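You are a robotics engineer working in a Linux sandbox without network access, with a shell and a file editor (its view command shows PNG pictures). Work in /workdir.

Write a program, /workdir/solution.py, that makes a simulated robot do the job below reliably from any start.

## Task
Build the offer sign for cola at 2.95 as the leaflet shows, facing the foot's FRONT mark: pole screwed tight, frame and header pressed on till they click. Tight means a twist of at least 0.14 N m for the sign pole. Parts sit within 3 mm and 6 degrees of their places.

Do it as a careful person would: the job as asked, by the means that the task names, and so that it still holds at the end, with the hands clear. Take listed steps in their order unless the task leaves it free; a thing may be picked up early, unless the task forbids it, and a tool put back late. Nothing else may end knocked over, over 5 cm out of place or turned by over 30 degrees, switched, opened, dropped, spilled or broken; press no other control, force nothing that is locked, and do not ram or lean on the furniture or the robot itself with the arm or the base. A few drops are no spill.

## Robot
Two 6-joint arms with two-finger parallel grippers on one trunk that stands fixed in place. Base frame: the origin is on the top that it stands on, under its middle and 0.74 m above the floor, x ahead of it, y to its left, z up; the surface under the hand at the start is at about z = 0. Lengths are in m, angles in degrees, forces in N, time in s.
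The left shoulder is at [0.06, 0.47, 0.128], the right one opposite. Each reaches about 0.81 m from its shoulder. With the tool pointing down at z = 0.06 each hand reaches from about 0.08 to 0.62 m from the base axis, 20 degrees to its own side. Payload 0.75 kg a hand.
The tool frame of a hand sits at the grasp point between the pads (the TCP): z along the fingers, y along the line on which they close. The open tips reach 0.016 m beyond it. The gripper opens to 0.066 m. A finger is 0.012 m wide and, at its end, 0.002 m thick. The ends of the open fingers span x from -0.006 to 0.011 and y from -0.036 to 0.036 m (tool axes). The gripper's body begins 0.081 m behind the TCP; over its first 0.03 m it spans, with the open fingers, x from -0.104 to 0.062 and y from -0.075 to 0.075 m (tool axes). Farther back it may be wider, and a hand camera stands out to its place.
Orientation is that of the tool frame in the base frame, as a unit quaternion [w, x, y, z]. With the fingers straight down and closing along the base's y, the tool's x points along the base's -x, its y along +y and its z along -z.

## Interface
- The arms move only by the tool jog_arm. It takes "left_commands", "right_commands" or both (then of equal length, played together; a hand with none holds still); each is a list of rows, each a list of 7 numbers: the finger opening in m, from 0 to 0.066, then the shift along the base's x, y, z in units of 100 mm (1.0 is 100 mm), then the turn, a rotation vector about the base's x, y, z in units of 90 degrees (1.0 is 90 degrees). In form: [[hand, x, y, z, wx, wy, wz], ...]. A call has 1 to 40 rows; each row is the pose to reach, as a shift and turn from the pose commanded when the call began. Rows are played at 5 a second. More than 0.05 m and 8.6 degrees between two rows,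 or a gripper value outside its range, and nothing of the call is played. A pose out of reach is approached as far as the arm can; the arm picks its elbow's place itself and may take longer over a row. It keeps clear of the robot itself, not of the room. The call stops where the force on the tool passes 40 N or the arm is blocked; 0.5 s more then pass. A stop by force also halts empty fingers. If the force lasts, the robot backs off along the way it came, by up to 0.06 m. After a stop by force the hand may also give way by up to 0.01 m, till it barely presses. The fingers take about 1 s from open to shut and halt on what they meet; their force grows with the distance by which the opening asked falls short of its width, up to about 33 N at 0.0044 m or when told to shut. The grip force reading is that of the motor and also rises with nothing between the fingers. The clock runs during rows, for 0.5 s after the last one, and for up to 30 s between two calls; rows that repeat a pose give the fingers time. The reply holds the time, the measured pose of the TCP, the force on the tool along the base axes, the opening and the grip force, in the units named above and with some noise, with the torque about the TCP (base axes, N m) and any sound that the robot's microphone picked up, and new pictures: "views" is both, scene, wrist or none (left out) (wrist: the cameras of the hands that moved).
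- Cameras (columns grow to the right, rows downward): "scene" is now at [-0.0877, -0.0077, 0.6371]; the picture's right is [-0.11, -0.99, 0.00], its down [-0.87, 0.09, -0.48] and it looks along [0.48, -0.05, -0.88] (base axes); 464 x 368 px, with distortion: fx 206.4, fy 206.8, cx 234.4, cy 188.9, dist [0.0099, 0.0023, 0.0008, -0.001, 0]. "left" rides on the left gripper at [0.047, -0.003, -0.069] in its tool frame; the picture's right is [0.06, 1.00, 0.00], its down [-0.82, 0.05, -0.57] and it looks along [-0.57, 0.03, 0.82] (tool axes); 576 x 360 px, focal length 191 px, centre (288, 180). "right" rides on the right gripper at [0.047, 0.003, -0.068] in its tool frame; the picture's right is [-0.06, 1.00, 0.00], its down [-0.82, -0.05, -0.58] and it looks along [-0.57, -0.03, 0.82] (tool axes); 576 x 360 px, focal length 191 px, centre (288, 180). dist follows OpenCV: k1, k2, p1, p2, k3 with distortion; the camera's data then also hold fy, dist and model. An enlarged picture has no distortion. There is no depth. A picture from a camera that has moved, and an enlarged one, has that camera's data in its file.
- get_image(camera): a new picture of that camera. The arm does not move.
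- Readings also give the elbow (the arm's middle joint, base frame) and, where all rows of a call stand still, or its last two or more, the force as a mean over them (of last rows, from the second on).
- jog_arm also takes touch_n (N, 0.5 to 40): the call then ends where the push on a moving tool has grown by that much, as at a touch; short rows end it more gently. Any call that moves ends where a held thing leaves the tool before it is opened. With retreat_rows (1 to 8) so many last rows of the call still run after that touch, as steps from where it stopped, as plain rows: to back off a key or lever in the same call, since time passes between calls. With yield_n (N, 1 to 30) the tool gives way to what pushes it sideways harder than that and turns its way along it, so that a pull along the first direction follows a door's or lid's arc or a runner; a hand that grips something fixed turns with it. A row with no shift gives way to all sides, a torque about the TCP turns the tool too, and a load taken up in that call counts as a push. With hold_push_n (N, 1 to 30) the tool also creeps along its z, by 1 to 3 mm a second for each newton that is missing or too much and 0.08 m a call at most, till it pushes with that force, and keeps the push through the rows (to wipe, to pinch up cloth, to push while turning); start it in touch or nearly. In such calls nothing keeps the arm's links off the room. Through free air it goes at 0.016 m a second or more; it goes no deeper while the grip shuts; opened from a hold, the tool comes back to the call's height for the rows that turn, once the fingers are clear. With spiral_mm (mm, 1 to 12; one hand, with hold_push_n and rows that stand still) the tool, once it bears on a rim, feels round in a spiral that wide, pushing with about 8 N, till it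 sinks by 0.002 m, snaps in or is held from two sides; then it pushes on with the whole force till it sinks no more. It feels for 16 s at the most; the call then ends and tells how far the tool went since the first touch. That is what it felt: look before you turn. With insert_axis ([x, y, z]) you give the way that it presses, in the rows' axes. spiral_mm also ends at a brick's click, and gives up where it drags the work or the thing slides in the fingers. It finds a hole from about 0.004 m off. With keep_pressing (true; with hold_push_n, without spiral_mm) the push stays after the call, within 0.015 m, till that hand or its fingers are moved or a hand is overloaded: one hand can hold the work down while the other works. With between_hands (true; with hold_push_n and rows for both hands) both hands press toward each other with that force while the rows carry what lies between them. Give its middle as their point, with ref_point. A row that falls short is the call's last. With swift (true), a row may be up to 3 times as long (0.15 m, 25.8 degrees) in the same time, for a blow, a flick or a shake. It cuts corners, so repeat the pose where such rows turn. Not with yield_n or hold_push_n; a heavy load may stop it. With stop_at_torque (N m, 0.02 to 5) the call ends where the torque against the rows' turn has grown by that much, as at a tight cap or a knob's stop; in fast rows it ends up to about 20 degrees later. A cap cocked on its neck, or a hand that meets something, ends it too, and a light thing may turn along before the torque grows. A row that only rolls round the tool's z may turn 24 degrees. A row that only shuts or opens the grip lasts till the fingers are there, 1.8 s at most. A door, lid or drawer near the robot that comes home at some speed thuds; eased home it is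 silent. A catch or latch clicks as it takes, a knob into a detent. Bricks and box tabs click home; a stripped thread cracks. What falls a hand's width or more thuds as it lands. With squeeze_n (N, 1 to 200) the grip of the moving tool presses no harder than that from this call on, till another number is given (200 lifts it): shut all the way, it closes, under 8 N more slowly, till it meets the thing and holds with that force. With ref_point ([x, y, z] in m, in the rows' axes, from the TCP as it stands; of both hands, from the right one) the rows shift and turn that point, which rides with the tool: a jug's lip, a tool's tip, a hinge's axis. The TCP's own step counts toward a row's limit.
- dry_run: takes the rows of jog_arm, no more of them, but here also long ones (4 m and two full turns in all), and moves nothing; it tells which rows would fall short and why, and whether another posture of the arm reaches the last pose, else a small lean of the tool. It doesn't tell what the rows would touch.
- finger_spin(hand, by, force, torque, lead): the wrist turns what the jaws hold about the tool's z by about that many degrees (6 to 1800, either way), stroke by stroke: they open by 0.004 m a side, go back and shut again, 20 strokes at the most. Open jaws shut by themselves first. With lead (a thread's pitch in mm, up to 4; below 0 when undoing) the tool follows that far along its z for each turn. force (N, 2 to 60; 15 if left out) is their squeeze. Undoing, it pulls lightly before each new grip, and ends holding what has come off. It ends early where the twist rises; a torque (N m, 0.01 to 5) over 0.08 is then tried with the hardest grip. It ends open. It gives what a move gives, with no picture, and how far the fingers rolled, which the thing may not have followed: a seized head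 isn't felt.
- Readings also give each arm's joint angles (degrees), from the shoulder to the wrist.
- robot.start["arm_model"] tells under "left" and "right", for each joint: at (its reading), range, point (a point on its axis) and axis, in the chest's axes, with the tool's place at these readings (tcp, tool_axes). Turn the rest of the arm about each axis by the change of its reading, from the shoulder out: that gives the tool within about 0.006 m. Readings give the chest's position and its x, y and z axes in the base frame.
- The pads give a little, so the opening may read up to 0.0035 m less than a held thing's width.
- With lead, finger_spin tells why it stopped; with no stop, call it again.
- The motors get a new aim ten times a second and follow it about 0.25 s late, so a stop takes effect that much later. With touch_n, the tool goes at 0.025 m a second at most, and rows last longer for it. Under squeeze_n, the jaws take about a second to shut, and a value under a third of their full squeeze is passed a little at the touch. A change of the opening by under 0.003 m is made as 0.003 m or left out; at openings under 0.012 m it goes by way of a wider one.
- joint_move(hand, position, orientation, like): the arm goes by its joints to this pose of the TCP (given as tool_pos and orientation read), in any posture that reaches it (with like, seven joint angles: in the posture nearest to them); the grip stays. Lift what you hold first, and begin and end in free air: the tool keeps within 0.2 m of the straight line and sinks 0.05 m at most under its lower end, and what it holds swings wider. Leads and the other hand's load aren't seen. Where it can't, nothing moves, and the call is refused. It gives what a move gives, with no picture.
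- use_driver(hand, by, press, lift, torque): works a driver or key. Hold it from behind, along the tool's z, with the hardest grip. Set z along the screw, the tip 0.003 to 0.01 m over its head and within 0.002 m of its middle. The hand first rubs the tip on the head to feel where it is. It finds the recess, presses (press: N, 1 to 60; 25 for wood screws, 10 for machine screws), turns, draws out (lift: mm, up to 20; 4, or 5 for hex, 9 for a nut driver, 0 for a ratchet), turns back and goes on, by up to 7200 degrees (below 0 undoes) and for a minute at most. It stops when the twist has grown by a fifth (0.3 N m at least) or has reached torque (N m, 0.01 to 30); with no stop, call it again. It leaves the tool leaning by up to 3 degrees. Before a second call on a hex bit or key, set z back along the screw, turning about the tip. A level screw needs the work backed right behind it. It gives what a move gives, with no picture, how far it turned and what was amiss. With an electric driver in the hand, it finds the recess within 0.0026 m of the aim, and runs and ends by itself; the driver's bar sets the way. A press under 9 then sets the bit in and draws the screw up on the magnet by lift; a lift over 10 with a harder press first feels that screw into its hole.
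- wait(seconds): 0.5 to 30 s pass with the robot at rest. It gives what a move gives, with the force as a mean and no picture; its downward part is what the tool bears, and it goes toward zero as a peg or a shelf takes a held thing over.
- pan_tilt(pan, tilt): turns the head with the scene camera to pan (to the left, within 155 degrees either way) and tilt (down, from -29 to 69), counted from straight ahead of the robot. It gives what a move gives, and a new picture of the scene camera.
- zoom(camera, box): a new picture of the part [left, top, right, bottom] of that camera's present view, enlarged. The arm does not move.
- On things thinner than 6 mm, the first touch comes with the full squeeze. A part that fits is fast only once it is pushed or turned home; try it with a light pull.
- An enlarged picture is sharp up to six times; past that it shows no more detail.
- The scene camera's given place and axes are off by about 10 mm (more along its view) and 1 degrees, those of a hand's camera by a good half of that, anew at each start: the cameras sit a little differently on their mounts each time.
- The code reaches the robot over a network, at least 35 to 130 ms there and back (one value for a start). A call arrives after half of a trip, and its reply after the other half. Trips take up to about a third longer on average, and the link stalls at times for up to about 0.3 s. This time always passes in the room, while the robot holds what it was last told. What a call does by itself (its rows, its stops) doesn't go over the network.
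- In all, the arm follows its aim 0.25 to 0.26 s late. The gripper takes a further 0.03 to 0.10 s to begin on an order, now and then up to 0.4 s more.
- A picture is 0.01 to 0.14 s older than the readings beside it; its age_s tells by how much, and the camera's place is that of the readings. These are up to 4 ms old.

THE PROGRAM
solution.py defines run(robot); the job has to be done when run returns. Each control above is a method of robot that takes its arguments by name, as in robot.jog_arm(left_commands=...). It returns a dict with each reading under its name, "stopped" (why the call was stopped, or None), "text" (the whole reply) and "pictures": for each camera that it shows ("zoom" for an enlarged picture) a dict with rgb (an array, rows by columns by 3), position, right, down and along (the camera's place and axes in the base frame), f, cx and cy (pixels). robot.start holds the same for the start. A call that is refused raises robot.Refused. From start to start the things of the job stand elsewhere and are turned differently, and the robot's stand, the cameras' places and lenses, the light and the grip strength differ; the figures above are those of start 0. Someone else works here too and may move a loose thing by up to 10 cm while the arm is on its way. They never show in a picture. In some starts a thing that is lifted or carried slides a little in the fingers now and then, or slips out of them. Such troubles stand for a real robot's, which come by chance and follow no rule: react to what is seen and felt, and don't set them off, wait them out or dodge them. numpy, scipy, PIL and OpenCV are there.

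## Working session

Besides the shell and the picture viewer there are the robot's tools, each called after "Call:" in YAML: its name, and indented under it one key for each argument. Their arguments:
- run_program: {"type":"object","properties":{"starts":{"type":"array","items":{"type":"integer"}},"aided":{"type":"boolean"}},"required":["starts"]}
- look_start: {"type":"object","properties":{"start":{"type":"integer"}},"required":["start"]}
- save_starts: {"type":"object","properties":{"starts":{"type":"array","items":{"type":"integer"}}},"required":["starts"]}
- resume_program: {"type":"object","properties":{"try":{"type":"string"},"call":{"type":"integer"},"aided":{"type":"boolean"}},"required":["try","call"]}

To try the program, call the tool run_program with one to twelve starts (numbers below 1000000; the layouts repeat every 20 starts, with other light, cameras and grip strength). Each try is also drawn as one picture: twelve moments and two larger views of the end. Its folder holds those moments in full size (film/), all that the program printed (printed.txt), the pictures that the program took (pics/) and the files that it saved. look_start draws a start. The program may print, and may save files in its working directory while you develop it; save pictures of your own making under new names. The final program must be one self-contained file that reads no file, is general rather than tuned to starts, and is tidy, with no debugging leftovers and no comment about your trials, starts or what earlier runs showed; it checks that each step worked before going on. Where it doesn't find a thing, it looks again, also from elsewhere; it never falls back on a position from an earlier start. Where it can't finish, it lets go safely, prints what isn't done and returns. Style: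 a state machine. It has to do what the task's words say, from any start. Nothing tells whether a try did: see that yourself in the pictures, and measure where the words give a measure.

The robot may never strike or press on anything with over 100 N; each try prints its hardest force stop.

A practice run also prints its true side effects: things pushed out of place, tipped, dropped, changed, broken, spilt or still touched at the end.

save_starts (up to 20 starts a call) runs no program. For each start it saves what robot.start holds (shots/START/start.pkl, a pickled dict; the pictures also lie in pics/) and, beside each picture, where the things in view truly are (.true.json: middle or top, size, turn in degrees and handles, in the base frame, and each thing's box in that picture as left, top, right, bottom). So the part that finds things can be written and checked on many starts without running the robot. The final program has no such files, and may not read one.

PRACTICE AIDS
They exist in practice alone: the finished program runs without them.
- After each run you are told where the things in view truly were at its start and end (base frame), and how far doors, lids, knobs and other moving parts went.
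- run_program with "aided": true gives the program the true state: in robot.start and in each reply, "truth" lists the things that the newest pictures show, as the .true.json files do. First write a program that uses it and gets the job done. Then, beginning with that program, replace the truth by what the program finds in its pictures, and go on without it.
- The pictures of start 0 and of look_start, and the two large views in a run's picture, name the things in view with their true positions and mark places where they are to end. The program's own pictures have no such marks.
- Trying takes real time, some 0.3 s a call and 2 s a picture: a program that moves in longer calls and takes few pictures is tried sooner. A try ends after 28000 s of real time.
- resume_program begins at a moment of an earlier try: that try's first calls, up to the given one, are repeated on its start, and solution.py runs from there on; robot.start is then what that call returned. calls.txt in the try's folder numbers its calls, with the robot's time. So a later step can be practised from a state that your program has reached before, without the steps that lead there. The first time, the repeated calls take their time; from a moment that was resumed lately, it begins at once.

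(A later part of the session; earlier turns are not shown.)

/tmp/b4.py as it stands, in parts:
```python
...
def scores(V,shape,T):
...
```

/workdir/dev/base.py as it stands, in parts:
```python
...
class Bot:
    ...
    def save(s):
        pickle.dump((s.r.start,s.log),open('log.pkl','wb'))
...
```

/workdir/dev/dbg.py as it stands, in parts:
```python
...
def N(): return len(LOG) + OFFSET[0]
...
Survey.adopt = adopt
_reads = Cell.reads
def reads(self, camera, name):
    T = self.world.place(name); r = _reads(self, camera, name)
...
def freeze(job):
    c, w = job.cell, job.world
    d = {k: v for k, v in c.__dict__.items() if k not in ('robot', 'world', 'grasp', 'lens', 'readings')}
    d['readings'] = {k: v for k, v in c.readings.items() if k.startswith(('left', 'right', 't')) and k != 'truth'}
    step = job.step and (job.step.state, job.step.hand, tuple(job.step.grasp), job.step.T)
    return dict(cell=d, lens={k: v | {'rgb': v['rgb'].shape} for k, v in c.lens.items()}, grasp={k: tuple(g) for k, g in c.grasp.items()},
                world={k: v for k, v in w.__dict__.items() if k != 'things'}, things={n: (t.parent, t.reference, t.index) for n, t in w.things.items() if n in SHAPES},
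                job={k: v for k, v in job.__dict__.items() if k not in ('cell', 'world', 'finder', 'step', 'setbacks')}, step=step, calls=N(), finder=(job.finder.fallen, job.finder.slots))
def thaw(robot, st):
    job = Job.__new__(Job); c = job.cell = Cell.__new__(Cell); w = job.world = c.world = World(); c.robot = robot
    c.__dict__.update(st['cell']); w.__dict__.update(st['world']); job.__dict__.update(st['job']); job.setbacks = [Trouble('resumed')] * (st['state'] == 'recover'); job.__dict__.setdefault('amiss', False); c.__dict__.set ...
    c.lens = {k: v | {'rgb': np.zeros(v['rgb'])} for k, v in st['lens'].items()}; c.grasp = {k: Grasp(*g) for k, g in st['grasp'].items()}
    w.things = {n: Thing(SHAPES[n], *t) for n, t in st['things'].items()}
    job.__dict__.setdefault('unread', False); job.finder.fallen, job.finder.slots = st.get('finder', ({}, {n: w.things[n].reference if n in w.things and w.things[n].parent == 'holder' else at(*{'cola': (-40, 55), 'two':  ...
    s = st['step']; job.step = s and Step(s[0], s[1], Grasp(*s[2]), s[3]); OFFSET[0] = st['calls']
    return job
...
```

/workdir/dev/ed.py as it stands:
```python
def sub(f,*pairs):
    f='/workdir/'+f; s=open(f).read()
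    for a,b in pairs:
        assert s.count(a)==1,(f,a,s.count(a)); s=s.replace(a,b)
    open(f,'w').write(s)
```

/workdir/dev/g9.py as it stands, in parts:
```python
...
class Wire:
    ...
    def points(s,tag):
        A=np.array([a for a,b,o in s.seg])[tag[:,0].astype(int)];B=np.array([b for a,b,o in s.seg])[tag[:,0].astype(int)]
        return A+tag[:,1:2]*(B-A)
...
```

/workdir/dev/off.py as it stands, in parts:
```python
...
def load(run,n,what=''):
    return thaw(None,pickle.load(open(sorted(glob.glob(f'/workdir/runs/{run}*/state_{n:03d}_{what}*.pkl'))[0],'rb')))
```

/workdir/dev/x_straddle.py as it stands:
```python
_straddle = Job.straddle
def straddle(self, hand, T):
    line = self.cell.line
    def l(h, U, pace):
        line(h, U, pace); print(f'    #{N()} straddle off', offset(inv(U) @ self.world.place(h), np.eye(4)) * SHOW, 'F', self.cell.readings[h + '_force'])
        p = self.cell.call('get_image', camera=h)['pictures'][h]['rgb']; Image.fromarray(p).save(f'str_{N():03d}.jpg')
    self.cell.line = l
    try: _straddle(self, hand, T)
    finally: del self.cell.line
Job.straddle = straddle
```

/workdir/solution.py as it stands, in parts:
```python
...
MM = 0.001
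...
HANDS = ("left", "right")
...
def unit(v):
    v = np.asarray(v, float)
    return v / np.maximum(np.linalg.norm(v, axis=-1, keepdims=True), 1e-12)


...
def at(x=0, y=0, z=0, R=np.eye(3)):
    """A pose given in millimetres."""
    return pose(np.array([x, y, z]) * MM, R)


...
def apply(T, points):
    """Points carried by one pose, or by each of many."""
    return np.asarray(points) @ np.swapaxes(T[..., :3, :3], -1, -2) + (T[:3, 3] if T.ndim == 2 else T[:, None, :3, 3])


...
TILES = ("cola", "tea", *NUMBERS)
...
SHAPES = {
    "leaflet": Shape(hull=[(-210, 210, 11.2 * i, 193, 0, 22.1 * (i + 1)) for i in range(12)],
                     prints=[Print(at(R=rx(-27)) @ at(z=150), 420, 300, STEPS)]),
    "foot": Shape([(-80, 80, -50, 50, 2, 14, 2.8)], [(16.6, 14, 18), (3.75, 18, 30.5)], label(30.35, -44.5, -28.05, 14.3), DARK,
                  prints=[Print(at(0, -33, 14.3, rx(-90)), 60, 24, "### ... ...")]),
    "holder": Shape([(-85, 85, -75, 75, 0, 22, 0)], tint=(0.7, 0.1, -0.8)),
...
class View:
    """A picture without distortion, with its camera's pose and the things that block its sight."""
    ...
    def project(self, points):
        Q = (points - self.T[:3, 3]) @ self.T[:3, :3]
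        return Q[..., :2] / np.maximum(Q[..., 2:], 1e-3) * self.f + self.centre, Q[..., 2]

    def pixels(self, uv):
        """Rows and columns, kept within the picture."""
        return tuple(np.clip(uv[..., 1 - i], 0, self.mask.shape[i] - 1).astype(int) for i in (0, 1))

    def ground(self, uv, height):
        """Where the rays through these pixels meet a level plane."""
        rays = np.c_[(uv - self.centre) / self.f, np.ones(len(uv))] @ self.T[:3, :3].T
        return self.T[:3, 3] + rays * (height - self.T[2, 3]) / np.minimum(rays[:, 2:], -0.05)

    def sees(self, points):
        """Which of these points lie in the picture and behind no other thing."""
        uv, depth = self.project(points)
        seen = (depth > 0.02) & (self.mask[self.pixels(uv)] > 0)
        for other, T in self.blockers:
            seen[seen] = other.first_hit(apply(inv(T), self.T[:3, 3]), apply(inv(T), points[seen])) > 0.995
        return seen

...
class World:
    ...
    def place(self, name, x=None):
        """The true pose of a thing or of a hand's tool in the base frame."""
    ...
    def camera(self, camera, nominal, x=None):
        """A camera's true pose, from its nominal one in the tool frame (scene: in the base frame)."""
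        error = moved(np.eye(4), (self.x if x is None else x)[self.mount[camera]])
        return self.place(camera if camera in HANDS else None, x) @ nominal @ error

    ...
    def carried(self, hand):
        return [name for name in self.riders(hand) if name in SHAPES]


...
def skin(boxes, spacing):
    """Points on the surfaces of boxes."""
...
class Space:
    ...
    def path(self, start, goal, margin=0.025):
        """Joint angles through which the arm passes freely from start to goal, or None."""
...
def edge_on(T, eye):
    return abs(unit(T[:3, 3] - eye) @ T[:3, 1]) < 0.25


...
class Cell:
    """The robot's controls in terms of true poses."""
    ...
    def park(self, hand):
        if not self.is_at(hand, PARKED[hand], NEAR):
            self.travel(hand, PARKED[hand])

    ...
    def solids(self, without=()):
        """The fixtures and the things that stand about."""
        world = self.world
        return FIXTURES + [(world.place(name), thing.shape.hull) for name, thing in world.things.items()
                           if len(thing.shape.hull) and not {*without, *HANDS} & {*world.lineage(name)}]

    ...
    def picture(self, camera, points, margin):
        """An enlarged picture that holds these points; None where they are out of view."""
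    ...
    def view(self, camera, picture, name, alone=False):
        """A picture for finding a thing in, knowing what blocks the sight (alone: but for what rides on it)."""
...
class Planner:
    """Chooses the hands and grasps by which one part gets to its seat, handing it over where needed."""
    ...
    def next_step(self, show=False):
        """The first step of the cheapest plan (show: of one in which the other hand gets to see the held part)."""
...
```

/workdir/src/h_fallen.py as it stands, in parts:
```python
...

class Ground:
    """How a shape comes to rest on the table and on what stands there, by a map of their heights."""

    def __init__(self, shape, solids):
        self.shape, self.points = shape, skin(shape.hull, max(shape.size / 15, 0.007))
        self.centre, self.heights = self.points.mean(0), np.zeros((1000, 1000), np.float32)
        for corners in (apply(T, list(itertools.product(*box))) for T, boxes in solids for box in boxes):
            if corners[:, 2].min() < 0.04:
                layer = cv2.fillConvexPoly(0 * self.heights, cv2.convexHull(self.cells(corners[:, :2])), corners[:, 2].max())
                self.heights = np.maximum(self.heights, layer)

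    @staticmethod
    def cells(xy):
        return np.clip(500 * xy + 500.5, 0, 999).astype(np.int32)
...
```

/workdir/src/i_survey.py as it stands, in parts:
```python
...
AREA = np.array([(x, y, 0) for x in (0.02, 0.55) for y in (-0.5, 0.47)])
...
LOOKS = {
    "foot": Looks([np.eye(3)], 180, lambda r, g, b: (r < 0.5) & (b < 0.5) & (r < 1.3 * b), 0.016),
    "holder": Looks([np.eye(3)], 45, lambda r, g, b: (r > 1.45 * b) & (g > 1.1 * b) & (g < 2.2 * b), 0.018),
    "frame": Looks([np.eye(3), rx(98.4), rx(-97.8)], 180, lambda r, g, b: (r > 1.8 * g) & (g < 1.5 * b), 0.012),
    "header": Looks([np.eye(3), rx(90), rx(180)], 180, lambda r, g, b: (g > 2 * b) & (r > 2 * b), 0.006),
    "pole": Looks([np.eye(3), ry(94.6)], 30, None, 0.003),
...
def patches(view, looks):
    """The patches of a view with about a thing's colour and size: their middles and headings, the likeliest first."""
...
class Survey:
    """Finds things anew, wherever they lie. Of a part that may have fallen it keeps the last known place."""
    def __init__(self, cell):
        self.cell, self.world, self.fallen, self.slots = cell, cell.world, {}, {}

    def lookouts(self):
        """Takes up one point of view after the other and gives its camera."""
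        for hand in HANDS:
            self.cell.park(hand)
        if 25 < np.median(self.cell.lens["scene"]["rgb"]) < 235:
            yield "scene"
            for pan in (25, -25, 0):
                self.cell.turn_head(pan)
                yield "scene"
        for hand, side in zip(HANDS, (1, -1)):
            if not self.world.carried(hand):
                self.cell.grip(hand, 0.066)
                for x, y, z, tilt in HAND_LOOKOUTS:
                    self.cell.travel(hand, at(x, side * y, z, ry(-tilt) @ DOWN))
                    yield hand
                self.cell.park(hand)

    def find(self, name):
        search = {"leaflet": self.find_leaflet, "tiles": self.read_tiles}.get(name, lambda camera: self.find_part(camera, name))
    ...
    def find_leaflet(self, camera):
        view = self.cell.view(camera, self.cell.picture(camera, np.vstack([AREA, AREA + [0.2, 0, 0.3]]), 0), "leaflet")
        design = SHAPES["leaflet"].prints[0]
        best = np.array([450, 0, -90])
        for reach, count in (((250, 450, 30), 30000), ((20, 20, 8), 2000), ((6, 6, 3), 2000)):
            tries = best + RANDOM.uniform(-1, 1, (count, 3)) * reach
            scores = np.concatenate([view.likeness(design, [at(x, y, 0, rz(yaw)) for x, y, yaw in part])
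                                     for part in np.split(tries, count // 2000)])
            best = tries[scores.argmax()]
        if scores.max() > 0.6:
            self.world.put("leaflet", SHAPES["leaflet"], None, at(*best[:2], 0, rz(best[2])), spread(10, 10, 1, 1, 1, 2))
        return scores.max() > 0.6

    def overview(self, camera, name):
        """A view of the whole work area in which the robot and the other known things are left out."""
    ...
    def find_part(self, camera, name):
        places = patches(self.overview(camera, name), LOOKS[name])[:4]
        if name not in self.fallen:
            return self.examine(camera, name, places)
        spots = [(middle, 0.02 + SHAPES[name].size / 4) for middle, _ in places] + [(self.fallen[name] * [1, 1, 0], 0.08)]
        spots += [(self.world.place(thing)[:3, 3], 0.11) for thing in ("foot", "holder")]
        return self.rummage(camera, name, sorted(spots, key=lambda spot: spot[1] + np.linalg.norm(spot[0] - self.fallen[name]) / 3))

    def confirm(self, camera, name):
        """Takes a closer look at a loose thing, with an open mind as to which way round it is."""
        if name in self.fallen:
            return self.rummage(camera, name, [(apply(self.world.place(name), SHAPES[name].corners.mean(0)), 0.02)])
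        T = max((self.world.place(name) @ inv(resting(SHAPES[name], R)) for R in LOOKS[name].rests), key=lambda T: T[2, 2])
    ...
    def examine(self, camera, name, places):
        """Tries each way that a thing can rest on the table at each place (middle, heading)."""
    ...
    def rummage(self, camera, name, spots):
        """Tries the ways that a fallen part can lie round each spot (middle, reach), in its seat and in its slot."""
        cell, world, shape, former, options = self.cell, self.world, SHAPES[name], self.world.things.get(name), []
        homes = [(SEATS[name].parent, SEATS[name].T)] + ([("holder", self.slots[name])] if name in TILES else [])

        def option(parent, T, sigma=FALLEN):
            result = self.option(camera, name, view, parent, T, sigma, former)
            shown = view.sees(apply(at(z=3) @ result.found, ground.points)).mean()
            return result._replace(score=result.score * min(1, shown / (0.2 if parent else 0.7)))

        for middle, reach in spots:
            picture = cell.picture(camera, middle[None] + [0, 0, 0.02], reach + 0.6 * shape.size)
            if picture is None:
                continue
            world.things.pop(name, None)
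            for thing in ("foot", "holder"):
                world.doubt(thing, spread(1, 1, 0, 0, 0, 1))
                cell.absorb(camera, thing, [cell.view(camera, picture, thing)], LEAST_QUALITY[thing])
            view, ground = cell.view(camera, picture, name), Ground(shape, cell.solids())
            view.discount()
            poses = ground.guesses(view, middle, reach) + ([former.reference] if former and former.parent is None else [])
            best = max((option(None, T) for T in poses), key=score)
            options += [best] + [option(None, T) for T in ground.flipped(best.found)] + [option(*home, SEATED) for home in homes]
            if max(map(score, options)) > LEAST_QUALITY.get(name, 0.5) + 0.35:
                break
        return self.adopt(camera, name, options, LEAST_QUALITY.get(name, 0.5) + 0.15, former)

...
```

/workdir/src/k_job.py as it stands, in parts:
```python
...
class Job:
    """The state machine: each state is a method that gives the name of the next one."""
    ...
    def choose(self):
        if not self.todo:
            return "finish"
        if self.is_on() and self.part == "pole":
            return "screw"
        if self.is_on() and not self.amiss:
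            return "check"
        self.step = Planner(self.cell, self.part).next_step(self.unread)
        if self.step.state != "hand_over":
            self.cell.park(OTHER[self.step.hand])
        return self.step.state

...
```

```bash
cd /workdir && python3 -c "
import pickle
for f in ['runs/033_start119/state_293_recover_cola.pkl','runs/033_start119/state_298_survey_cola.pkl','runs/035_start119/state_293_recover_cola.pkl','runs/035_start119/state_297_survey_cola.pkl','runs/035_start119/state_298_recover_cola.pkl']:
    s=pickle.load(open(f,'rb')); r=s['cell']['readings']; print(f, r['right_width'], r['right_finger_force'], r['right_tool_pos'], {k:v[0] for k,v in s['things'].items()}.get('cola'))
"; sed -n 290,302p runs/035_start119/calls.txt; cat runs/034_start119/printed.txt | head -20; grep -n "def recover" -A26 dev/src_v6/*job*.py
```

```text
runs/033_start119/state_293_recover_cola.pkl 0.0 26.1 [0.2575, -0.036, 0.2445] right
runs/033_start119/state_298_survey_cola.pkl 0.02 0.0 [0.3289, -0.4696, 0.2625] None
runs/035_start119/state_293_recover_cola.pkl 0.0 26.1 [0.2575, -0.036, 0.2445] right
runs/035_start119/state_297_survey_cola.pkl 0.0027 33.2 [0.321, -0.4737, 0.2362] right
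runs/035_start119/state_298_recover_cola.pkl 0.0 26.0 [0.376, -0.3147, 0.2477] right
290 529.1 s jog_arm
291 531.9 s jog_arm
292 534.6 s jog_arm
293 537.4 s jog_arm
294 539.1 s jog_arm
295 543.2 s jog_arm
296 544.4 s jog_arm
297 553.1 s jog_arm
298 558.0 s jog_arm
299 559.2 s jog_arm
300 561.1 s jog_arm
301 564.4 s jog_arm
302 565.4 s jog_arm
== recover cola #293 t=536.8 cpu=1 
Traceback (most recent call last):
  File "solution.py", line 2106, in run
    st = pickle.loads(zlib.decompress(base64.b64decode(BLOB))); thaw(robot, st).run(st['state'])
                                                                ~~~~~~~~~~~~~~~~~~~^^^^^^^^^^^^^
  File "solution.py", line 1623, in run
    state = getattr(self, state)()
  File "solution.py", line 2100, in g
    return f(self)
  File "solution.py", line 1790, in recover
    cell, world, trouble = self.cell, self.world, self.setbacks[-1]
                                                  ~~~~~~~~~~~~~^^^^
IndexError: list index out of range
189:    def recover(self):
190-        """Backs off, and notes what has to be looked for again."""
191-        cell, world, trouble = self.cell, self.world, self.setbacks[-1]
192-        self.watcher = "scene"
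193-        for hand in sorted(HANDS, key=lambda hand: len(world.carried(hand))):
194-            for name in world.carried(hand):
195-                if not cell.holds(hand):
196-                    del world.things[name]
197-                    self.unknown.append(name)
198-            if not world.carried(hand) and cell.opening[hand] == 0:
199-                cell.grip(hand, min(cell.width(hand) + 0.02, 0.066), squeeze_n=200)
200-            cell.withdraw(hand)
201-        if isinstance(trouble, Missing) and trouble.name in world.things:
202-            root = world.lineage(trouble.name)[-1]
203-            again = len(self.setbacks) > 1 and str(self.setbacks[-2]) == str(trouble)
204-            if root == "foot":
205-                self.touched(10)
206-            if root in HANDS:
207-                world.doubt(trouble.name, SLIP)
208-            else:
209-                self.unknown.append(trouble.name if again and trouble.name == self.part else root)
210-        return "survey"
211-
212-    def give_up(self):
213-        """Sets down on the table what a hand still holds."""
214-        cell, world = self.cell, self.world
215-        for hand in HANDS:
```

```bash
cd /workdir && cat dev/mont.py; python3 dev/mont.py 2 1 1 runs/035_start119/rum_309_left_cola.jpg runs/035_start119/rum_374_left_cola.jpg; python3 -c "
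from PIL import Image
import glob
for f in sorted(glob.glob('/workdir/runs/035_start119/rum*.jpg')): print(f, Image.open(f).size)"
```

```text
import sys,glob
from PIL import Image, ImageDraw
def mont(files,out,cols=3,scale=1.0,gamma=1.0):
    ims=[Image.open(f).convert('RGB') for f in files]
    w=int(max(i.width for i in ims)*scale);h=int(max(i.height for i in ims)*scale)
    W=Image.new('RGB',(w*cols,h*((len(ims)+cols-1)//cols)))
    for k,(i,f) in enumerate(zip(ims,files)):
        i=i.resize((int(i.width*scale),int(i.height*scale)),Image.LANCZOS)
        if gamma!=1: i=i.point(lambda v:255*(v/255)**gamma)
        ImageDraw.Draw(i).text((3,3),f.split('/')[-1],fill=(0,255,0))
        W.paste(i,((k%cols)*w,(k//cols)*h))
    W.save(out)
if __name__=='__main__':
    a=sys.argv
    mont(a[4:],'/workdir/pics/m.png',int(a[1]),float(a[2]),float(a[3]))
/workdir/runs/035_start119/rum_309_left_cola.jpg (2880, 360)
/workdir/runs/035_start119/rum_312_left_cola.jpg (576, 360)
/workdir/runs/035_start119/rum_328_left_cola.jpg (576, 360)
/workdir/runs/035_start119/rum_332_right_cola.jpg (576, 360)
/workdir/runs/035_start119/rum_350_left_cola.jpg (576, 360)
/workdir/runs/035_start119/rum_353_left_cola.jpg (576, 360)
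/workdir/runs/035_start119/rum_371_left_cola.jpg (576, 360)
/workdir/runs/035_start119/rum_374_left_cola.jpg (576, 360)
/workdir/runs/035_start119/rum_392_left_cola.jpg (1152, 360)
/workdir/runs/035_start119/rum_395_left_cola.jpg (576, 360)
```

```bash
cd /workdir && python3 - <<'E'
from PIL import Image
fs=['rum_309_left_cola','rum_312_left_cola','rum_328_left_cola','rum_332_right_cola','rum_353_left_cola','rum_374_left_cola']
ims=[]
for f in fs:
    i=Image.open(f'runs/035_start119/{f}.jpg')
    ims+= [i.crop((k*576,0,k*576+576,360)) for k in range(i.width//576)]
W=Image.new('RGB',(576*3,360*4))
for k,i in enumerate(ims): W.paste(i,(k%3*576,k//3*360))
W.save('pics/m.png')
E
```

```text
(no output)
```

View /workdir/pics/m.png

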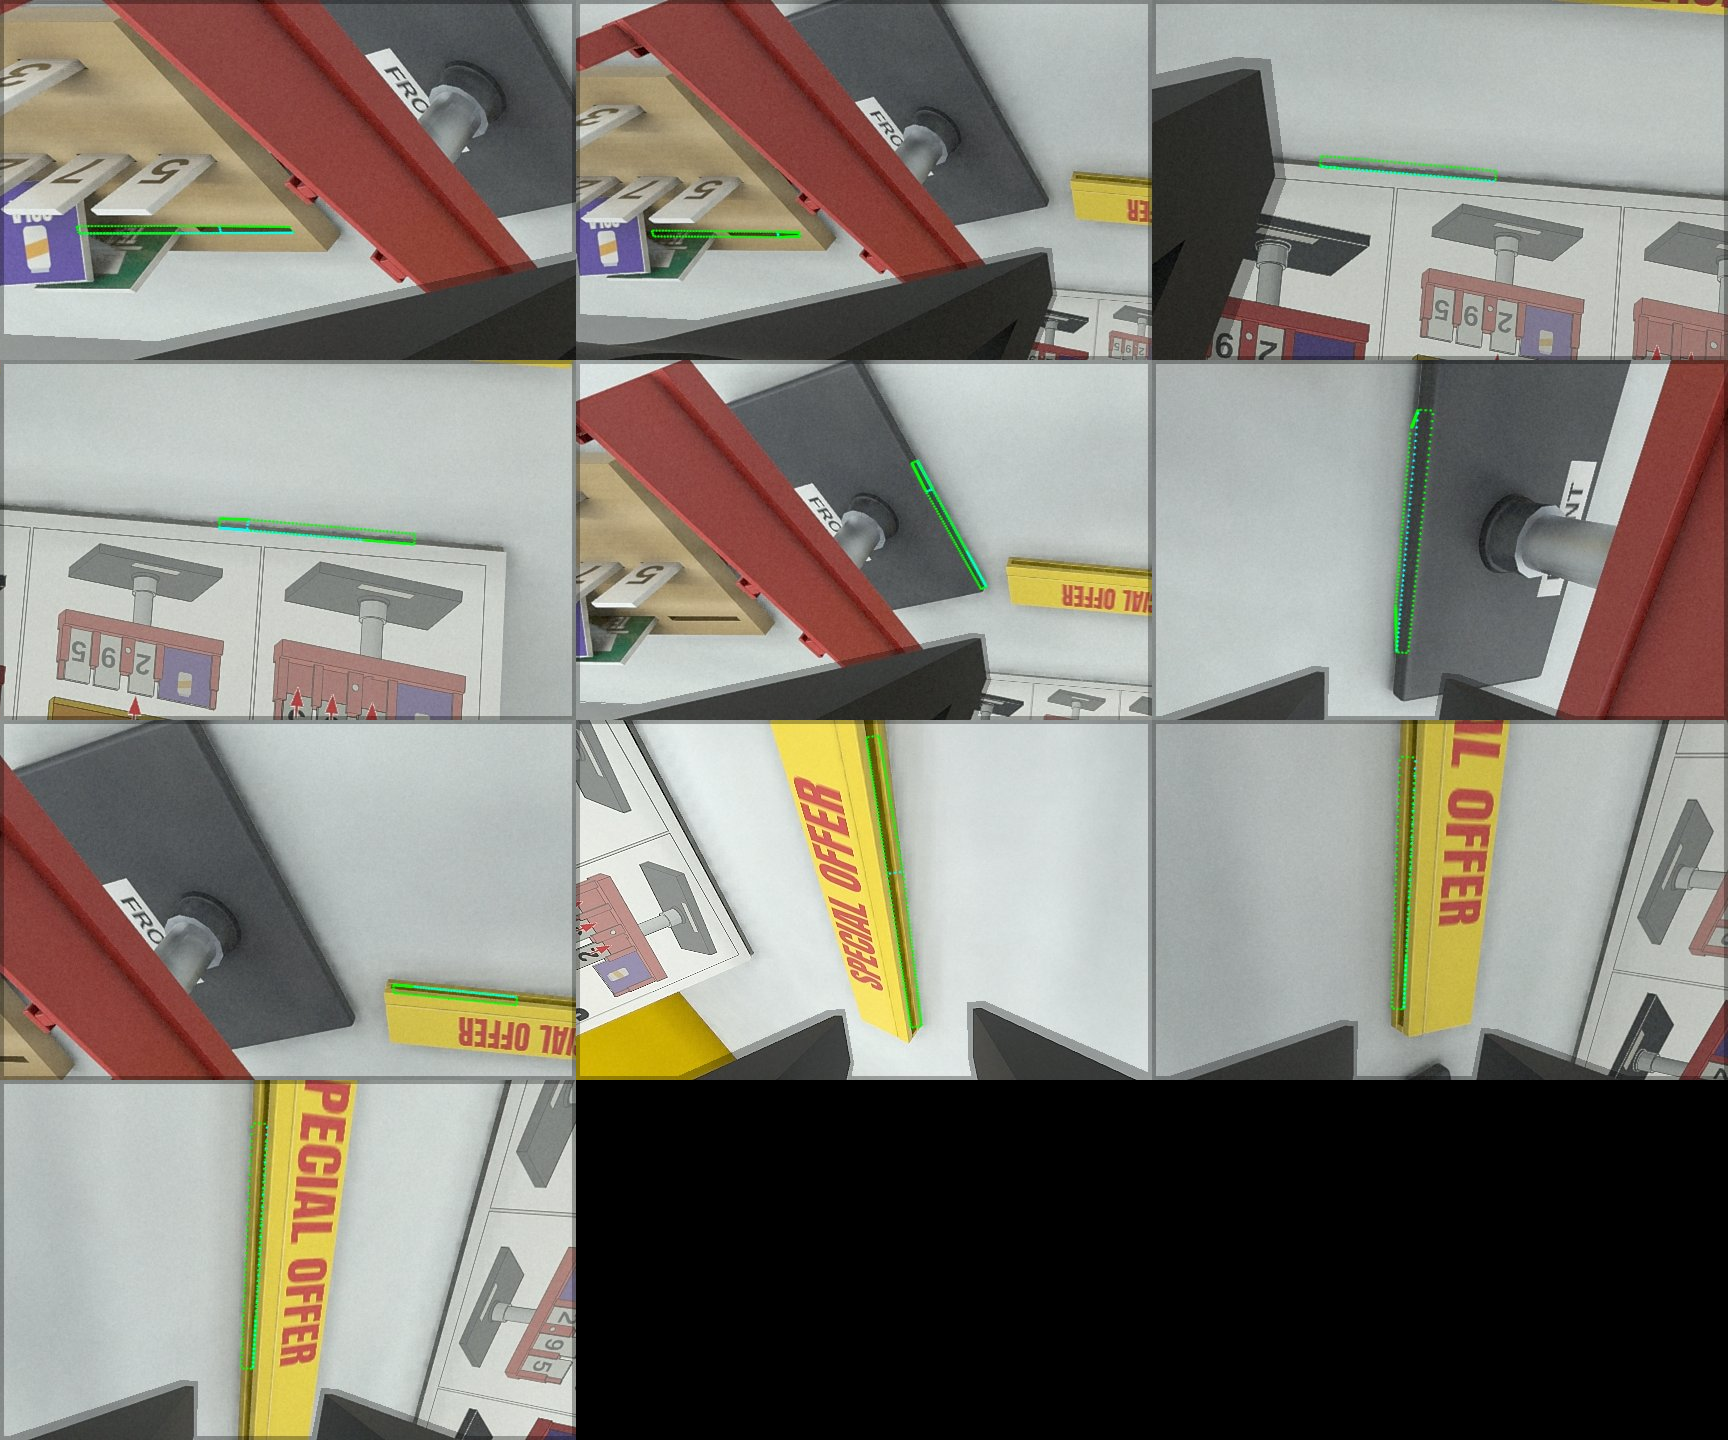

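```bash
cd /workdir && cat dev/ed.py dev/off.py dev/sum.py; cat shots/0/pics/*scene.true.json | head -60; ls shots | head -50 | tr '\n' ' '
```

```text
def sub(f,*pairs):
    f='/workdir/'+f; s=open(f).read()
    for a,b in pairs:
        assert s.count(a)==1,(f,a,s.count(a)); s=s.replace(a,b)
    open(f,'w').write(s)
"""offline access to saved states"""
exec(open('/workdir/dev/lib.py').read())
_d=open('/workdir/dev/dbg.py').read(); OFFSET=[0]
exec(_d[_d.index('def thaw'):_d.index('def _wrap')])
def load(run,n,what=''):
    return thaw(None,pickle.load(open(sorted(glob.glob(f'/workdir/runs/{run}*/state_{n:03d}_{what}*.pkl'))[0],'rb')))
"""sum.py RUNPATTERN...: the notable events of runs"""
import re,sys,glob
for pat in sys.argv[1:]:
  for f in sorted(glob.glob(f'/workdir/runs/{pat}*/printed.txt')):
    out=[];arr=[];L=open(f).read().split('\n')
    for l in L:
        l=re.sub(r'\s+',' ',l).replace('. ',' ').replace('.]',']').replace('[ ','[').replace('-0 ','0 ').strip()
        m=re.match(r'== (\w+) (\w*) ?#(\d+) t=(\S+) cpu=\d+ ?(\w*)',l)
        if m:
            if m[1]=='pick' : out.append(f'\n {m[2]}#{m[3]}{m[5][0]}')
            elif m[1]=='hand_over': out.append('HO')
            elif m[1] in('recover','give_up'): out.append(m[1].upper()+'#'+m[3])
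            elif m[1]=='finish': out.append('t='+m[4])
            continue
        m=re.match(r'#(\d+) (\w+) sees (\w+): q (\S+) off (\[.*?\]) chi (\d+) ?(.*)',l)
        if m and ('SLID' in m[7] or (int(m[6])>20 and 'REJ' not in m[7])): out.append(f'<#{m[1]} {m[2][0]}:{m[3]} q{m[4]} {m[5]} {m[7]}>')
        m=re.match(r'#(\d+) push (-?\d+): off \[(\S+) (\S+) (\S+) .*F \[(.*)\]',l)
        if m: out.append(f'p{m[2]}:z{m[5]}/{float(m[6].split(",")[2]):.0f}N')
        m=re.match(r'#(\d+) arrive',l)
        if m: arr.append(l.count('['))
        if 'Setback' in l or 'Not done' in l or 'built' in l or 'Error' in l: out.append('{'+l+'}')
        if 'heard' in l: out.append(l.split('heard: ')[1])
        if 'stopped=stopped' in l and 'torque' not in l: out.append('{'+l[:110]+'}')
    print('=====',f.split('/')[-2],'arrivals',len(arr),'tries',sum(arr),'of 7:',arr.count(7),' '.join(out))
{"time_s": 0.0, "things": [{"name": "sign foot", "centre": [0.262, -0.074, 0.016], "size": [0.16, 0.1, 0.031], "yaw": 81.0, "tilt": 0, "foot_top_z": [0.0, 0.031], "box": [216, 170, 263, 199]}, {"name": "cola tile", "centre": [0.312, -0.307, 0.043], "size": [0.066, 0.004, 0.066], "yaw": -126.0, "tilt": 0, "foot_top_z": [0.01, 0.076], "box": [293, 153, 316, 170]}, {"name": "number two tile", "centre": [0.214, -0.35, 0.043], "size": [0.032, 0.004, 0.066], "yaw": -126.0, "tilt": 0, "foot_top_z": [0.01, 0.076], "box": [316, 178, 332, 191]}, {"name": "number nine tile", "centre": [0.182, -0.3, 0.043], "size": [0.032, 0.004, 0.066], "yaw": -126.0, "tilt": 0, "foot_top_z": [0.01, 0.076], "box": [305, 188, 320, 201]}, {"name": "number five tile", "centre": [0.274, -0.265, 0.043], "size": [0.032, 0.004, 0.066], "yaw": -126.0, "tilt": 0, "foot_top_z": [0.01, 0.076], "box": [288, 165, 301, 178]}, {"name":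 "sign pole", "centre": [0.2, 0.124, 0.013], "size": [0.029, 0.029, 0.074], "yaw": 146.0, "tilt": 95, "foot_top_z": [-0.005, 0.03], "box": [175, 192, 192, 214]}, {"name": "price frame", "centre": [0.327, 0.174, 0.008], "size": [0.204, 0.024, 0.085], "yaw": -105.0, "tilt": 99, "foot_top_z": [-0.01, 0.026], "box": [139, 157, 200, 189]}, {"name": "sign header", "centre": [0.423, 0.104, 0.008], "size": [0.212, 0.016, 0.038], "yaw": 91.0, "tilt": 90, "foot_top_z": [0.0, 0.016], "box": [161, 144, 217, 159]}, {"name": "tea tile", "centre": [0.265, -0.372, 0.043], "size": [0.066, 0.004, 0.066], "yaw": -126.0, "tilt": 0, "foot_top_z": [0.01, 0.076], "box": [313, 163, 339, 180]}, {"name": "number seven tile", "centre": [0.244, -0.307, 0.043], "size": [0.032, 0.004, 0.066], "yaw": -126.0, "tilt": 0, "foot_top_z": [0.01, 0.076], "box": [302, 172, 317, 185]}, {"name": "number three tile", "centre": [0.216, -0.251, 0.043], "size": [0.032, 0.004, 0.066], "yaw": -126.0, "tilt": 0, "foot_top_z": [0.01, 0.076], "box": [288, 180, 302, 192]}, {"name": "tile holder", "centre": [0.244, -0.307, 0.011], "size": [0.17, 0.15, 0.022], "yaw": -126.0, "tilt": 0, "foot_top_z": [0.0, 0.022], "box": [275, 157, 336, 212]}, {"name": "leaflet", "centre": [0.615, -0.093, 0.133], "size": [0.42, 0.193, 0.265], "yaw": -96.0, "tilt": 0, "foot_top_z": [0.0, 0.265], "box": [175, 39, 299, 132]}]}0 1 10 11 12 13 14 15 16 17 18 19 2 3 4 47 5 6 60 61 62 63 64 65 66 67 68 69 7 70 71 72 73 74 75 76 77 78 8 9 
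```

```bash
cd /workdir && cp -r src dev/src_v7 && python3 - <<'E'
import sys; sys.path.insert(0,'dev')
from ed import sub
sub('src/h_fallen.py',
('''class Ground:
    """How a shape comes to rest on the table and on what stands there, by a map of their heights."""

    def __init__(self, shape, solids):
        self.shape, self.points = shape, skin(shape.hull, max(shape.size / 15, 0.007))
''','''class Changes:
    """Where a view differs from a picture that was taken before a part was lifted from between these corners."""

    def __init__(self, view, before, corners):
        difference = cv2.GaussianBlur(view.image - View(before, view.T).image, (0, 0), 1)
        size = np.linalg.norm(difference - np.median(difference, axis=(0, 1)), axis=2)
        self.view, self.map = view, np.uint8(size > 3 * np.median(size) + 3) * view.mask
        cv2.fillConvexPoly(self.map, cv2.convexHull(view.project(corners)[0].astype(np.int32)), 1)

    def spots(self):
        """The middle and the reach of each patch on the table."""
        count, labels = cv2.connectedComponents(cv2.morphologyEx(self.map, cv2.MORPH_CLOSE, np.ones((3, 3))))
        patches_ = [self.view.ground(np.argwhere(labels == i)[:, ::-1], 0.015) for i in range(1, count)]
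        return [((points.min(0) + points.max(0)) / 2, np.ptp(points, axis=0).max() / 2) for points in patches_ if len(points) > 25]

    def share(self, points):
        return self.map[self.view.pixels(self.view.project(points)[0])].mean(-1)

    def support(self, points):
        """How far (0 to 1) the changes allow for a thing with these points. Out of sight they do."""
        seen = self.view.sees(points)
        return min(1, 2 * self.share(points[seen])) if seen.mean() > 0.25 else 1


class Ground:
    """How a shape comes to rest on the table and on what stands there, by a map of their heights."""

    def __init__(self, shape, solids, changes):
        self.shape, self.changes, self.points = shape, changes, skin(shape.hull, max(shape.size / 15, 0.007))
'''),
('''        return scores

    def guesses''','''        scores[np.abs(unit(eyes - self.centre)[:, 1]) < 0.25 * (np.ptp(self.points[:, 1]) < 5 * MM)] = 0
        return scores + (0.5 * self.changes.share(apply(poses, self.points[::7])) if self.changes else 0)

    def guesses'''))
sub('src/i_survey.py',
('''        self.cell, self.world, self.fallen, self.slots = cell, cell.world, {}, {}

    def lookouts(self):
        """Takes up one point of view after the other and gives its camera."""
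        for hand in HANDS:
            self.cell.park(hand)
        if 25 < np.median(self.cell.lens["scene"]["rgb"]) < 235:
            yield "scene"
            for pan in (25, -25, 0):
''','''        self.cell, self.world, self.fallen, self.slots = cell, cell.world, {}, {}
        self.before = self.changes = None

    def clear_sight(self):
        """Parks the arms. Tells whether the scene camera is exposed well enough to be of use."""
        for hand in HANDS:
            self.cell.park(hand)
        return 25 < np.median(self.cell.lens["scene"]["rgb"]) < 235

    def remember(self, name):
        """Keeps a picture of the table from before a part is lifted."""
        if name not in self.fallen and self.clear_sight():
            self.before = self.cell.picture("scene", AREA, 1), apply(self.world.place(name), SHAPES[name].corners)

    def lookouts(self):
        """Takes up one point of view after the other and gives its camera."""
        if self.clear_sight():
            yield "scene"
            for pan in () if self.before else (25, -25, 0):
'''),
('''        places = patches(self.overview(camera, name), LOOKS[name])[:4]
        if name not in self.fallen:
            return self.examine(camera, name, places)
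        spots = [(middle, 0.02 + SHAPES[name].size / 4) for middle, _ in places] + [(self.fallen[name] * [1, 1, 0], 0.08)]
        spots += [(self.world.place(thing)[:3, 3], 0.11) for thing in ("foot", "holder")]
        return''','''        if name not in self.fallen:
            return self.examine(camera, name, patches(self.overview(camera, name), LOOKS[name])[:4])
        if camera == "scene" and self.before:
            self.changes = Changes(self.cell.view(camera, self.cell.picture(camera, AREA, 1), name), *self.before)
        if self.changes:
            spots = [(middle, 0.02 + abs(reach - SHAPES[name].size / 2)) for middle, reach in self.changes.spots()]
        else:
            spots = [(middle, 0.02 + SHAPES[name].size / 4) for middle, _ in patches(self.overview(camera, name), LOOKS[name])[:4]]
        spots += [(self.fallen[name] * [1, 1, 0], 0.08)] + [(self.world.place(thing)[:3, 3], 0.11) for thing in ("foot", "holder")]
        return'''),
('''            shown = view.sees(apply(at(z=3) @ result.found, ground.points)).mean()
            return result._replace(score=result.score * min(1, shown / (0.2 if parent else 0.7)))
''','''            points = apply(at(z=3) @ result.found, ground.points)
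            shown = min(1, view.sees(points).mean() / (0.2 if parent else 0.7))
            if name in TILES and edge_on(result.found, view.T[:3, 3]) and not parent:
                shown = 0
            return result._replace(score=result.score * shown * (self.changes.support(points) if self.changes else 1))
'''),
('Ground(shape, cell.solids())','Ground(shape, cell.solids(), self.changes)'))
sub('src/k_job.py',
('''        self.step = Planner(self.cell, self.part).next_step(self.unread)
''','''        self.step = Planner(self.cell, self.part).next_step(self.unread)
        if self.step.state == "pick":
            self.finder.remember(self.part)
'''))
sub('dev/dbg.py',
("np.zeros(v['rgb'])","np.full(v['rgb'], 128)"),
("finder=(job.finder.fallen, job.finder.slots))","finder=(job.finder.fallen, job.finder.slots), before=job.finder.before)"),
("    s = st['step'];","    job.finder.before = st.get('before')\n    s = st['step'];"),
("_reads = Cell.reads\n","""_changes = Changes.__init__
def changes(self, view, before, corners):
    _changes(self, view, before, corners); im = view.rgb.copy(); im[self.map > 0] = im[self.map > 0] * [1, .4, 1]
    Image.fromarray(np.hstack([before['rgb'], view.rgb, im])).save(f'chg_{N():03d}.png')
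    pickle.dump(((view.rgb, view.f, view.centre, view.T, view.mask), before, corners), open(f'chg_{N():03d}.pkl', 'wb'))
    print(f'    #{N()} changes at', *[np.r_[m[:2], r] * 1e3 for m, r in self.spots()])
Changes.__init__ = changes
_reads = Cell.reads
"""))
E
cat > dev/x_drop.py <<'E'
# drops parts on purpose
import zlib as _z
PLAN = dict(pole=2, frame=1, cola=1, two=1, nine=1, five=1, header=1)
D = dict(rng=None, left=None, done={}, busy=False)
_job_init = Job.take_hold
def take_hold(self, hand, grasp):
    _job_init(self, hand, grasp)
    if D['rng'] is None: D['rng'] = np.random.default_rng(_z.crc32(np.round(self.world.place('foot'), 4).tobytes()))
    n = self.part
    if D['left'] is None and D['done'].get(n, 0) < PLAN.get(n, 0):
        r = D['rng']; D['left'] = int([r.integers(3, 7), r.integers(8, 50), r.integers(50, 120)][r.integers(3)]); print('    ARMED', n, D['left'])
Job.take_hold = take_hold
_press = Job.press
def press(self):
    D['left'] = None; return _press(self)
Job.press = press
_play = Cell.play
def play(self, hand, poses, **k):
    load = self.world.carried(hand)
    if D['left'] is None or D['busy'] or not load or self.opening[hand] != 0: return _play(self, hand, poses, **k)
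    if len(poses) < D['left']:
        D['left'] -= len(poses); return _play(self, hand, poses, **k)
    n, D['left'], D['busy'] = D['left'], None, True
    try:
        r = _play(self, hand, poses[:n], **k)
        if r['stopped']: return r
        D['done'][load[0]] = D['done'].get(load[0], 0) + 1
        print(f'    #{N()} DROP {load[0]} from', apply(self.world.place(load[0]), SHAPES[load[0]].corners.mean(0)) * 1e3)
        self.opening[hand] = min(self.grasp[hand].width + 0.012, 0.066); _play(self, hand, [self.command[hand]] * 4)
        self.opening[hand] = 0; r = _play(self, hand, [self.command[hand]] * 3)
    finally: D['busy'] = False
    return r | dict(stopped='dropped')
Cell.play = play
NAMES = dict(pole='sign pole', frame='price frame', header='sign header', cola='cola tile', two='number two tile', nine='number nine tile', five='number five tile')
_find = Survey.find
def find(self, name):
    r = _find(self, name); t = TRUTH.get(NAMES.get(name))
    if t and name in self.fallen: print(f'    #{N()} TRUTH {name}', np.array(t['centre']) * 1e3, 'yaw', t['yaw'], 'tilt', t['tilt'], 'found' if r else 'NOT FOUND')
    return r
Survey.find = find
_give_up = Job.give_up
def give_up(self):
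    r = _give_up(self)
    if self.part in TILES:
        print('SKIPPED', self.part); n = self.todo.pop(0); self.setbacks, self.unknown, self.unread, self.watcher, D['left'] = [], [], False, 'scene', None
        return 'choose'
    return r
Job.give_up = give_up
E
cat dev/x_straddle.py >> dev/x_drop.py
python3 dev/mk.py dev/x_drop.py && python3 -c "
import ast;ast.parse(open('/workdir/solution.py').read())"
```

```text
(no output)
```

Call:
run_program:
  starts: [112,114]
  aided: true

```text
start 112: the program ran to its end; ended at 2736 s after 1208 calls; force stops 0; side effects: none; picture: runs/036_start112/film.png
truly, at the start (base frame, m): sign foot middle [0.181, -0.011, 0.016], turned -36.0 degrees; cola tile middle [0.183, -0.216, 0.043], turned -101.0 degrees; number two tile middle [0.112, -0.296, 0.043], turned -101.0 degrees; number nine tile middle [0.062, -0.265, 0.043], turned -101.0 degrees; number five tile middle [0.131, -0.194, 0.043], turned -101.0 degrees; sign pole middle [0.035, 0.12, 0.013], turned 129.0 degrees; price frame middle [0.241, 0.212, 0.008], turned 102.0 degrees; sign header middle [0.339, 0.235, 0.019], turned -92.0 degrees; leaflet middle [0.496, -0.012, 0.133], turned -97.0 degrees; tea tile middle [0.168, -0.294, 0.043], turned -101.0 degrees; number seven tile middle [0.121, -0.245, 0.043], turned -101.0 degrees; tile holder middle [0.121, -0.245, 0.011], turned -101.0 degrees; number three tile middle [0.073, -0.206, 0.043], turned -101.0 degrees
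truly, at the end (base frame, m): sign foot middle [0.181, -0.011, 0.016], turned -36.0 degrees; cola tile middle [0.34, 0.476, 0.002], turned 3.0 degrees; number two tile middle [0.177, -0.008, 0.131], turned -36.0 degrees; number nine tile middle [0.377, 0.157, 0.002], turned 140.0 degrees; number five tile middle [0.296, -0.137, 0.033], turned 152.0 degrees; sign pole middle [0.181, -0.011, 0.055], turned -66.0 degrees; price frame middle [0.181, -0.011, 0.123], turned -36.0 degrees; sign header middle [0.181, -0.011, 0.176], turned -36.0 degrees; tea tile middle [0.166, -0.3, 0.043], turned -100.0 degrees; number seven tile middle [0.119, -0.251, 0.043], turned -100.0 degrees; tile holder middle [0.119, -0.251, 0.011], turned -100.0 degrees; number three tile middle [0.071, -0.212, 0.043], turned -100.0 degrees
mount: the left arm was stopped.
== recover header #1169 t=2646.9 cpu=1348 
== survey header #1174 t=2663.2 cpu=1348 
    #1175 changes at [ 905.6 -996.   347.2] [1119.4 1015.2   72.2] [755.3 824.1 187.6] [490.5 556.1  26.1] [274.3  28.4 152.1] [338.7 234.1 128.9] [ 120.  -685.5   60. ] [186.3 465.9  13.4] [  85.7 -648.2   79.3] [118.3 613.6  59.3] [ 52.8 617.2  43.6]
    #1176 scene sees foot: q 1.04 off [ 0.3 -2.6  0.1  0.1 -0.  -0.5] chi 1 
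    #1176 scene sees holder: q 0.76 off [ 0.2 -4.4  0.1  0.  -0.  -0.4] chi 3 
    #1176 examined header by scene: best 1.21 flipped 0.00 elsewhere 0.88 on frame mid [185.  -11.7 178.4] z [-0. -0.  1.] y [0.6 0.8 0. ] cpu 1355
    #1176 scene sees header: q 1.21 off [ 0.3  0.1  1.8  0.2 -0.3  0.1] chi 0 
    #1176 TRUTH header [181. -11. 177.] yaw -37.0 tilt 0 found
== pick header #1176 t=2663.2 cpu=1357 left pad [ 0.  0. 27.] z [ 0.5  0.  -0.9] x [0.9 0.  0.5] open 36
    #1180 left sees foot: q 1.15 off [ 0.  -1.7  0.9 -0.3  0.2  1.6] chi 0 
    #1180 left sees header: q 0.96 off [ 1.3  1.1 -0.7  0.1  0.3  0.1] chi 2 
    #1183 left sees header: q 0.88 off [-0.6 -1.4  0.1 -0.2  0.3 -0.1] chi 2 
      there? False [ -3.8  -4.3 -24.3   1.   -0.5  -0.1]
    #1187 arrive left: [-3.2 -1.5  1.2] [-1.5 -2.7  0.6] [-1.7  0.3  0.2] [ 0.3 -0.9 -0.   0.  -0.3 -0.1]
    #1189 left sees header: q 0.90 off [ 0.2 -0.3  2.2 -0.2 -0.3  0.1] chi 2 
      there? True [-0.4 -1.   1.1  0.1 -0.3 -0.1]
    #1191 left shut on 14.8 force 33.1
== press header #1191 t=2702.4 cpu=1358 
    #1193 push -12: off [ 0.5  0.1 -0.8  0.  -0.3 -0.1] F [2.6, -10.1, 15.3]
    #1194 push -17: off [ 0.8  0.6 -0.6  0.1 -0.2 -0.1] F [3.2, -10.9, 20.1]
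    #1195 jog_arm t=2709.1 stopped=None | heard: snap
    #1195 push -22: off [ 1.6  1.3 -1.2  0.2  0.1  0.1] F [5.6, -17.3, 27.0]
== check header #1198 t=2714.7 cpu=1358 
    #1203 left sees foot: q 1.16 off [ 0.5  1.1 -1.1  0.2  0.1  0. ] chi 0 
    #1203 left sees frame: q 0.00 off [0. 0. 0. 0. 0. 0.] chi 0 REJECTED
    #1203 left sees header: q 0.95 off [-0.8  0.  -1.3  0.  -0.3  0.3] chi 1 
    #1206 right sees foot: q 0.00 off [0. 0. 0. 0. 0. 0.] chi 0 REJECTED
    #1206 right sees frame: q 0.99 off [-2.5 -0.7 -0.1  0.1 -0.1 -0.5] chi 1 
    #1206 right sees header: q 0.70 off [ 0.4  0.   0.9  0.  -0.1 -0.4] chi 1 
      frame on foot [ 0.1 -0.1  0.5  0.  -0.  -0.3]
    #1206 MISPLACED [ 0.2 -0.   0.3  0.1 -0.1 -0.1]  [ 0.2 -0.   0.3  0.1 -0.1 -0.1]
== finish  #1206 t=2723.3 cpu=1360 
The sign is built.

start 114: the program ran to its end; ended at 2522 s after 1126 calls; force stops 0; side effects: none; picture: runs/036_start114/film.png
truly, at the start (base frame, m): sign foot middle [0.215, 0.029, 0.016], turned -169.0 degrees; cola tile middle [0.282, -0.186, 0.043], turned -102.0 degrees; number two tile middle [0.209, -0.265, 0.043], turned -102.0 degrees; number nine tile middle [0.16, -0.231, 0.043], turned -102.0 degrees; number five tile middle [0.231, -0.163, 0.043], turned -102.0 degrees; sign pole middle [0.239, 0.198, 0.013], turned -96.0 degrees; price frame middle [0.241, 0.368, 0.008], turned -113.0 degrees; sign header middle [0.358, 0.271, 0.019], turned -84.0 degrees; leaflet middle [0.498, 0.02, 0.133], turned -89.0 degrees; number seven tile middle [0.22, -0.214, 0.043], turned -102.0 degrees; tea tile middle [0.265, -0.264, 0.043], turned -102.0 degrees; number three tile middle [0.173, -0.173, 0.043], turned -102.0 degrees; tile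 holder middle [0.22, -0.214, 0.011], turned -102.0 degrees
truly, at the end (base frame, m): 
6] z [-0.7  0.  -0.7] x [-0.7  0.   0.7] open 36
    #1092 right sees foot: q 0.97 off [-4.6 -0.6  0.1  0.1  0.2 -0.4] chi 0 
    #1092 right sees frame: q 0.00 off [0. 0. 0. 0. 0. 0.] chi 0 REJECTED
    #1092 right sees header: q 0.94 off [ 0.5  0.1 -3.4 -0.  -0.2 -0.2] chi 4 
    #1095 left sees foot: q 0.00 off [0. 0. 0. 0. 0. 0.] chi 0 REJECTED
    #1095 left sees frame: q 1.01 off [ 5.1  0.5 -1.5 -0.1  0.3  0.5] chi 2 
    #1095 left sees header: q 1.16 off [-1.2 -0.7 -1.3 -0.4 -1.  -0.1] chi 2 
      frame on foot [-0.  -0.2  0.6 -0.1  0.   0.5]
    #1095 MISPLACED [ 3.  -4.4 46.2  1.4 -0.2  1.5] in hand [-0.9  0.3  0.9 -0.2  1.5 -0.2]
    #1100 arrive right: [-2.4  1.9 -3. ] [ 1.  -0.4 -1.4] [ 0.5  0.  -4.9] [-1.2 -0.1  0.5] [ 0.6  0.2  1.8 -0.1 -0.1 -0.2]
    #1107 arrive right: [1.5 0.8 1.7] [-0.2  1.6  1.9] [ 0.3 -0.6  0.6] [ 0.6 -0.3 -0.1] [ 0.8  0.3 -1.7] [-1.1 -1.7 -1.4] [ 0.7 -0.3  0.6 -0.   0.1  0. ]
    #1110 right sees foot: q 0.98 off [ 0.7 -0.4  0.5 -0.1 -0.1  0.1] chi 0 
    #1110 right sees frame: q 0.00 off [0. 0. 0. 0. 0. 0.] chi 0 REJECTED
    #1110 right sees header: q 0.93 off [-0.1  0.1 -1.4 -0.1  0.3 -0. ] chi 1 
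    #1113 left sees foot: q 0.00 off [0. 0. 0. 0. 0. 0.] chi 0 REJECTED
    #1113 left sees frame: q 0.98 off [-0.1  0.4  0.2 -0.1 -0.1 -0. ] chi 1 
    #1113 left sees header: q 0.72 off [ 0.8  1.6  0.3  0.1 -0.4 -0.1] chi 3 
      frame on foot [-0.  -0.2  0.6 -0.1  0.   0.5]
    #1113 MISPLACED [ 0.4 -0.7 14.3 -0.2  0.1 -0. ] in hand [-0.4  0.2  1.7 -0.1  1.6 -0.1]
      there? True [ 0.4 -0.7 -0.7 -0.2  0.1 -0. ]
    #1114 arrive right: [ 0.1  0.2  1.  -0.2 -0.  -0.3]
    #1115 jog_arm t=2501.1 stopped=None | heard: snap
    #1115 push -6: off [-0.3 -1.4 -0.2 -0.  -0.1 -0.1] F [-1.1, 1.1, 13.8]
== press header #1115 t=2501.1 cpu=1243 
== check header #1118 t=2506.5 cpu=1243 
    #1121 right sees foot: q 1.11 off [-0.   0.1  0.1  0.1  0.2  0. ] chi 0 
    #1121 right sees frame: q 0.79 off [-0.   0.3 -0.2 -0.2 -0.  -0.1] chi 1 
    #1121 right sees header: q 0.98 off [ 0.8 -0.3  0.   1.4  0.7 -0.1] chi 8 
    #1124 left sees foot: q 0.00 off [0. 0. 0. 0. 0. 0.] chi 0 REJECTED
    #1124 left sees frame: q 0.97 off [-0.3 -0.2  0.1 -0.1  0.   0.2] chi 1 
    #1124 left sees header: q 1.00 off [-0.3 -0.1 -0.   0.  -0.1  0.1] chi 0 
      frame on foot [-0.  -0.3  0.6 -0.1  0.   0.4]
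    #1124 MISPLACED [ 0.2  0.  -0.1 -1.2  0.  -0.1]  [ 0.2  0.  -0.1 -1.2  0.  -0.1]
== finish  #1124 t=2509.8 cpu=1245 
The sign is built.
```

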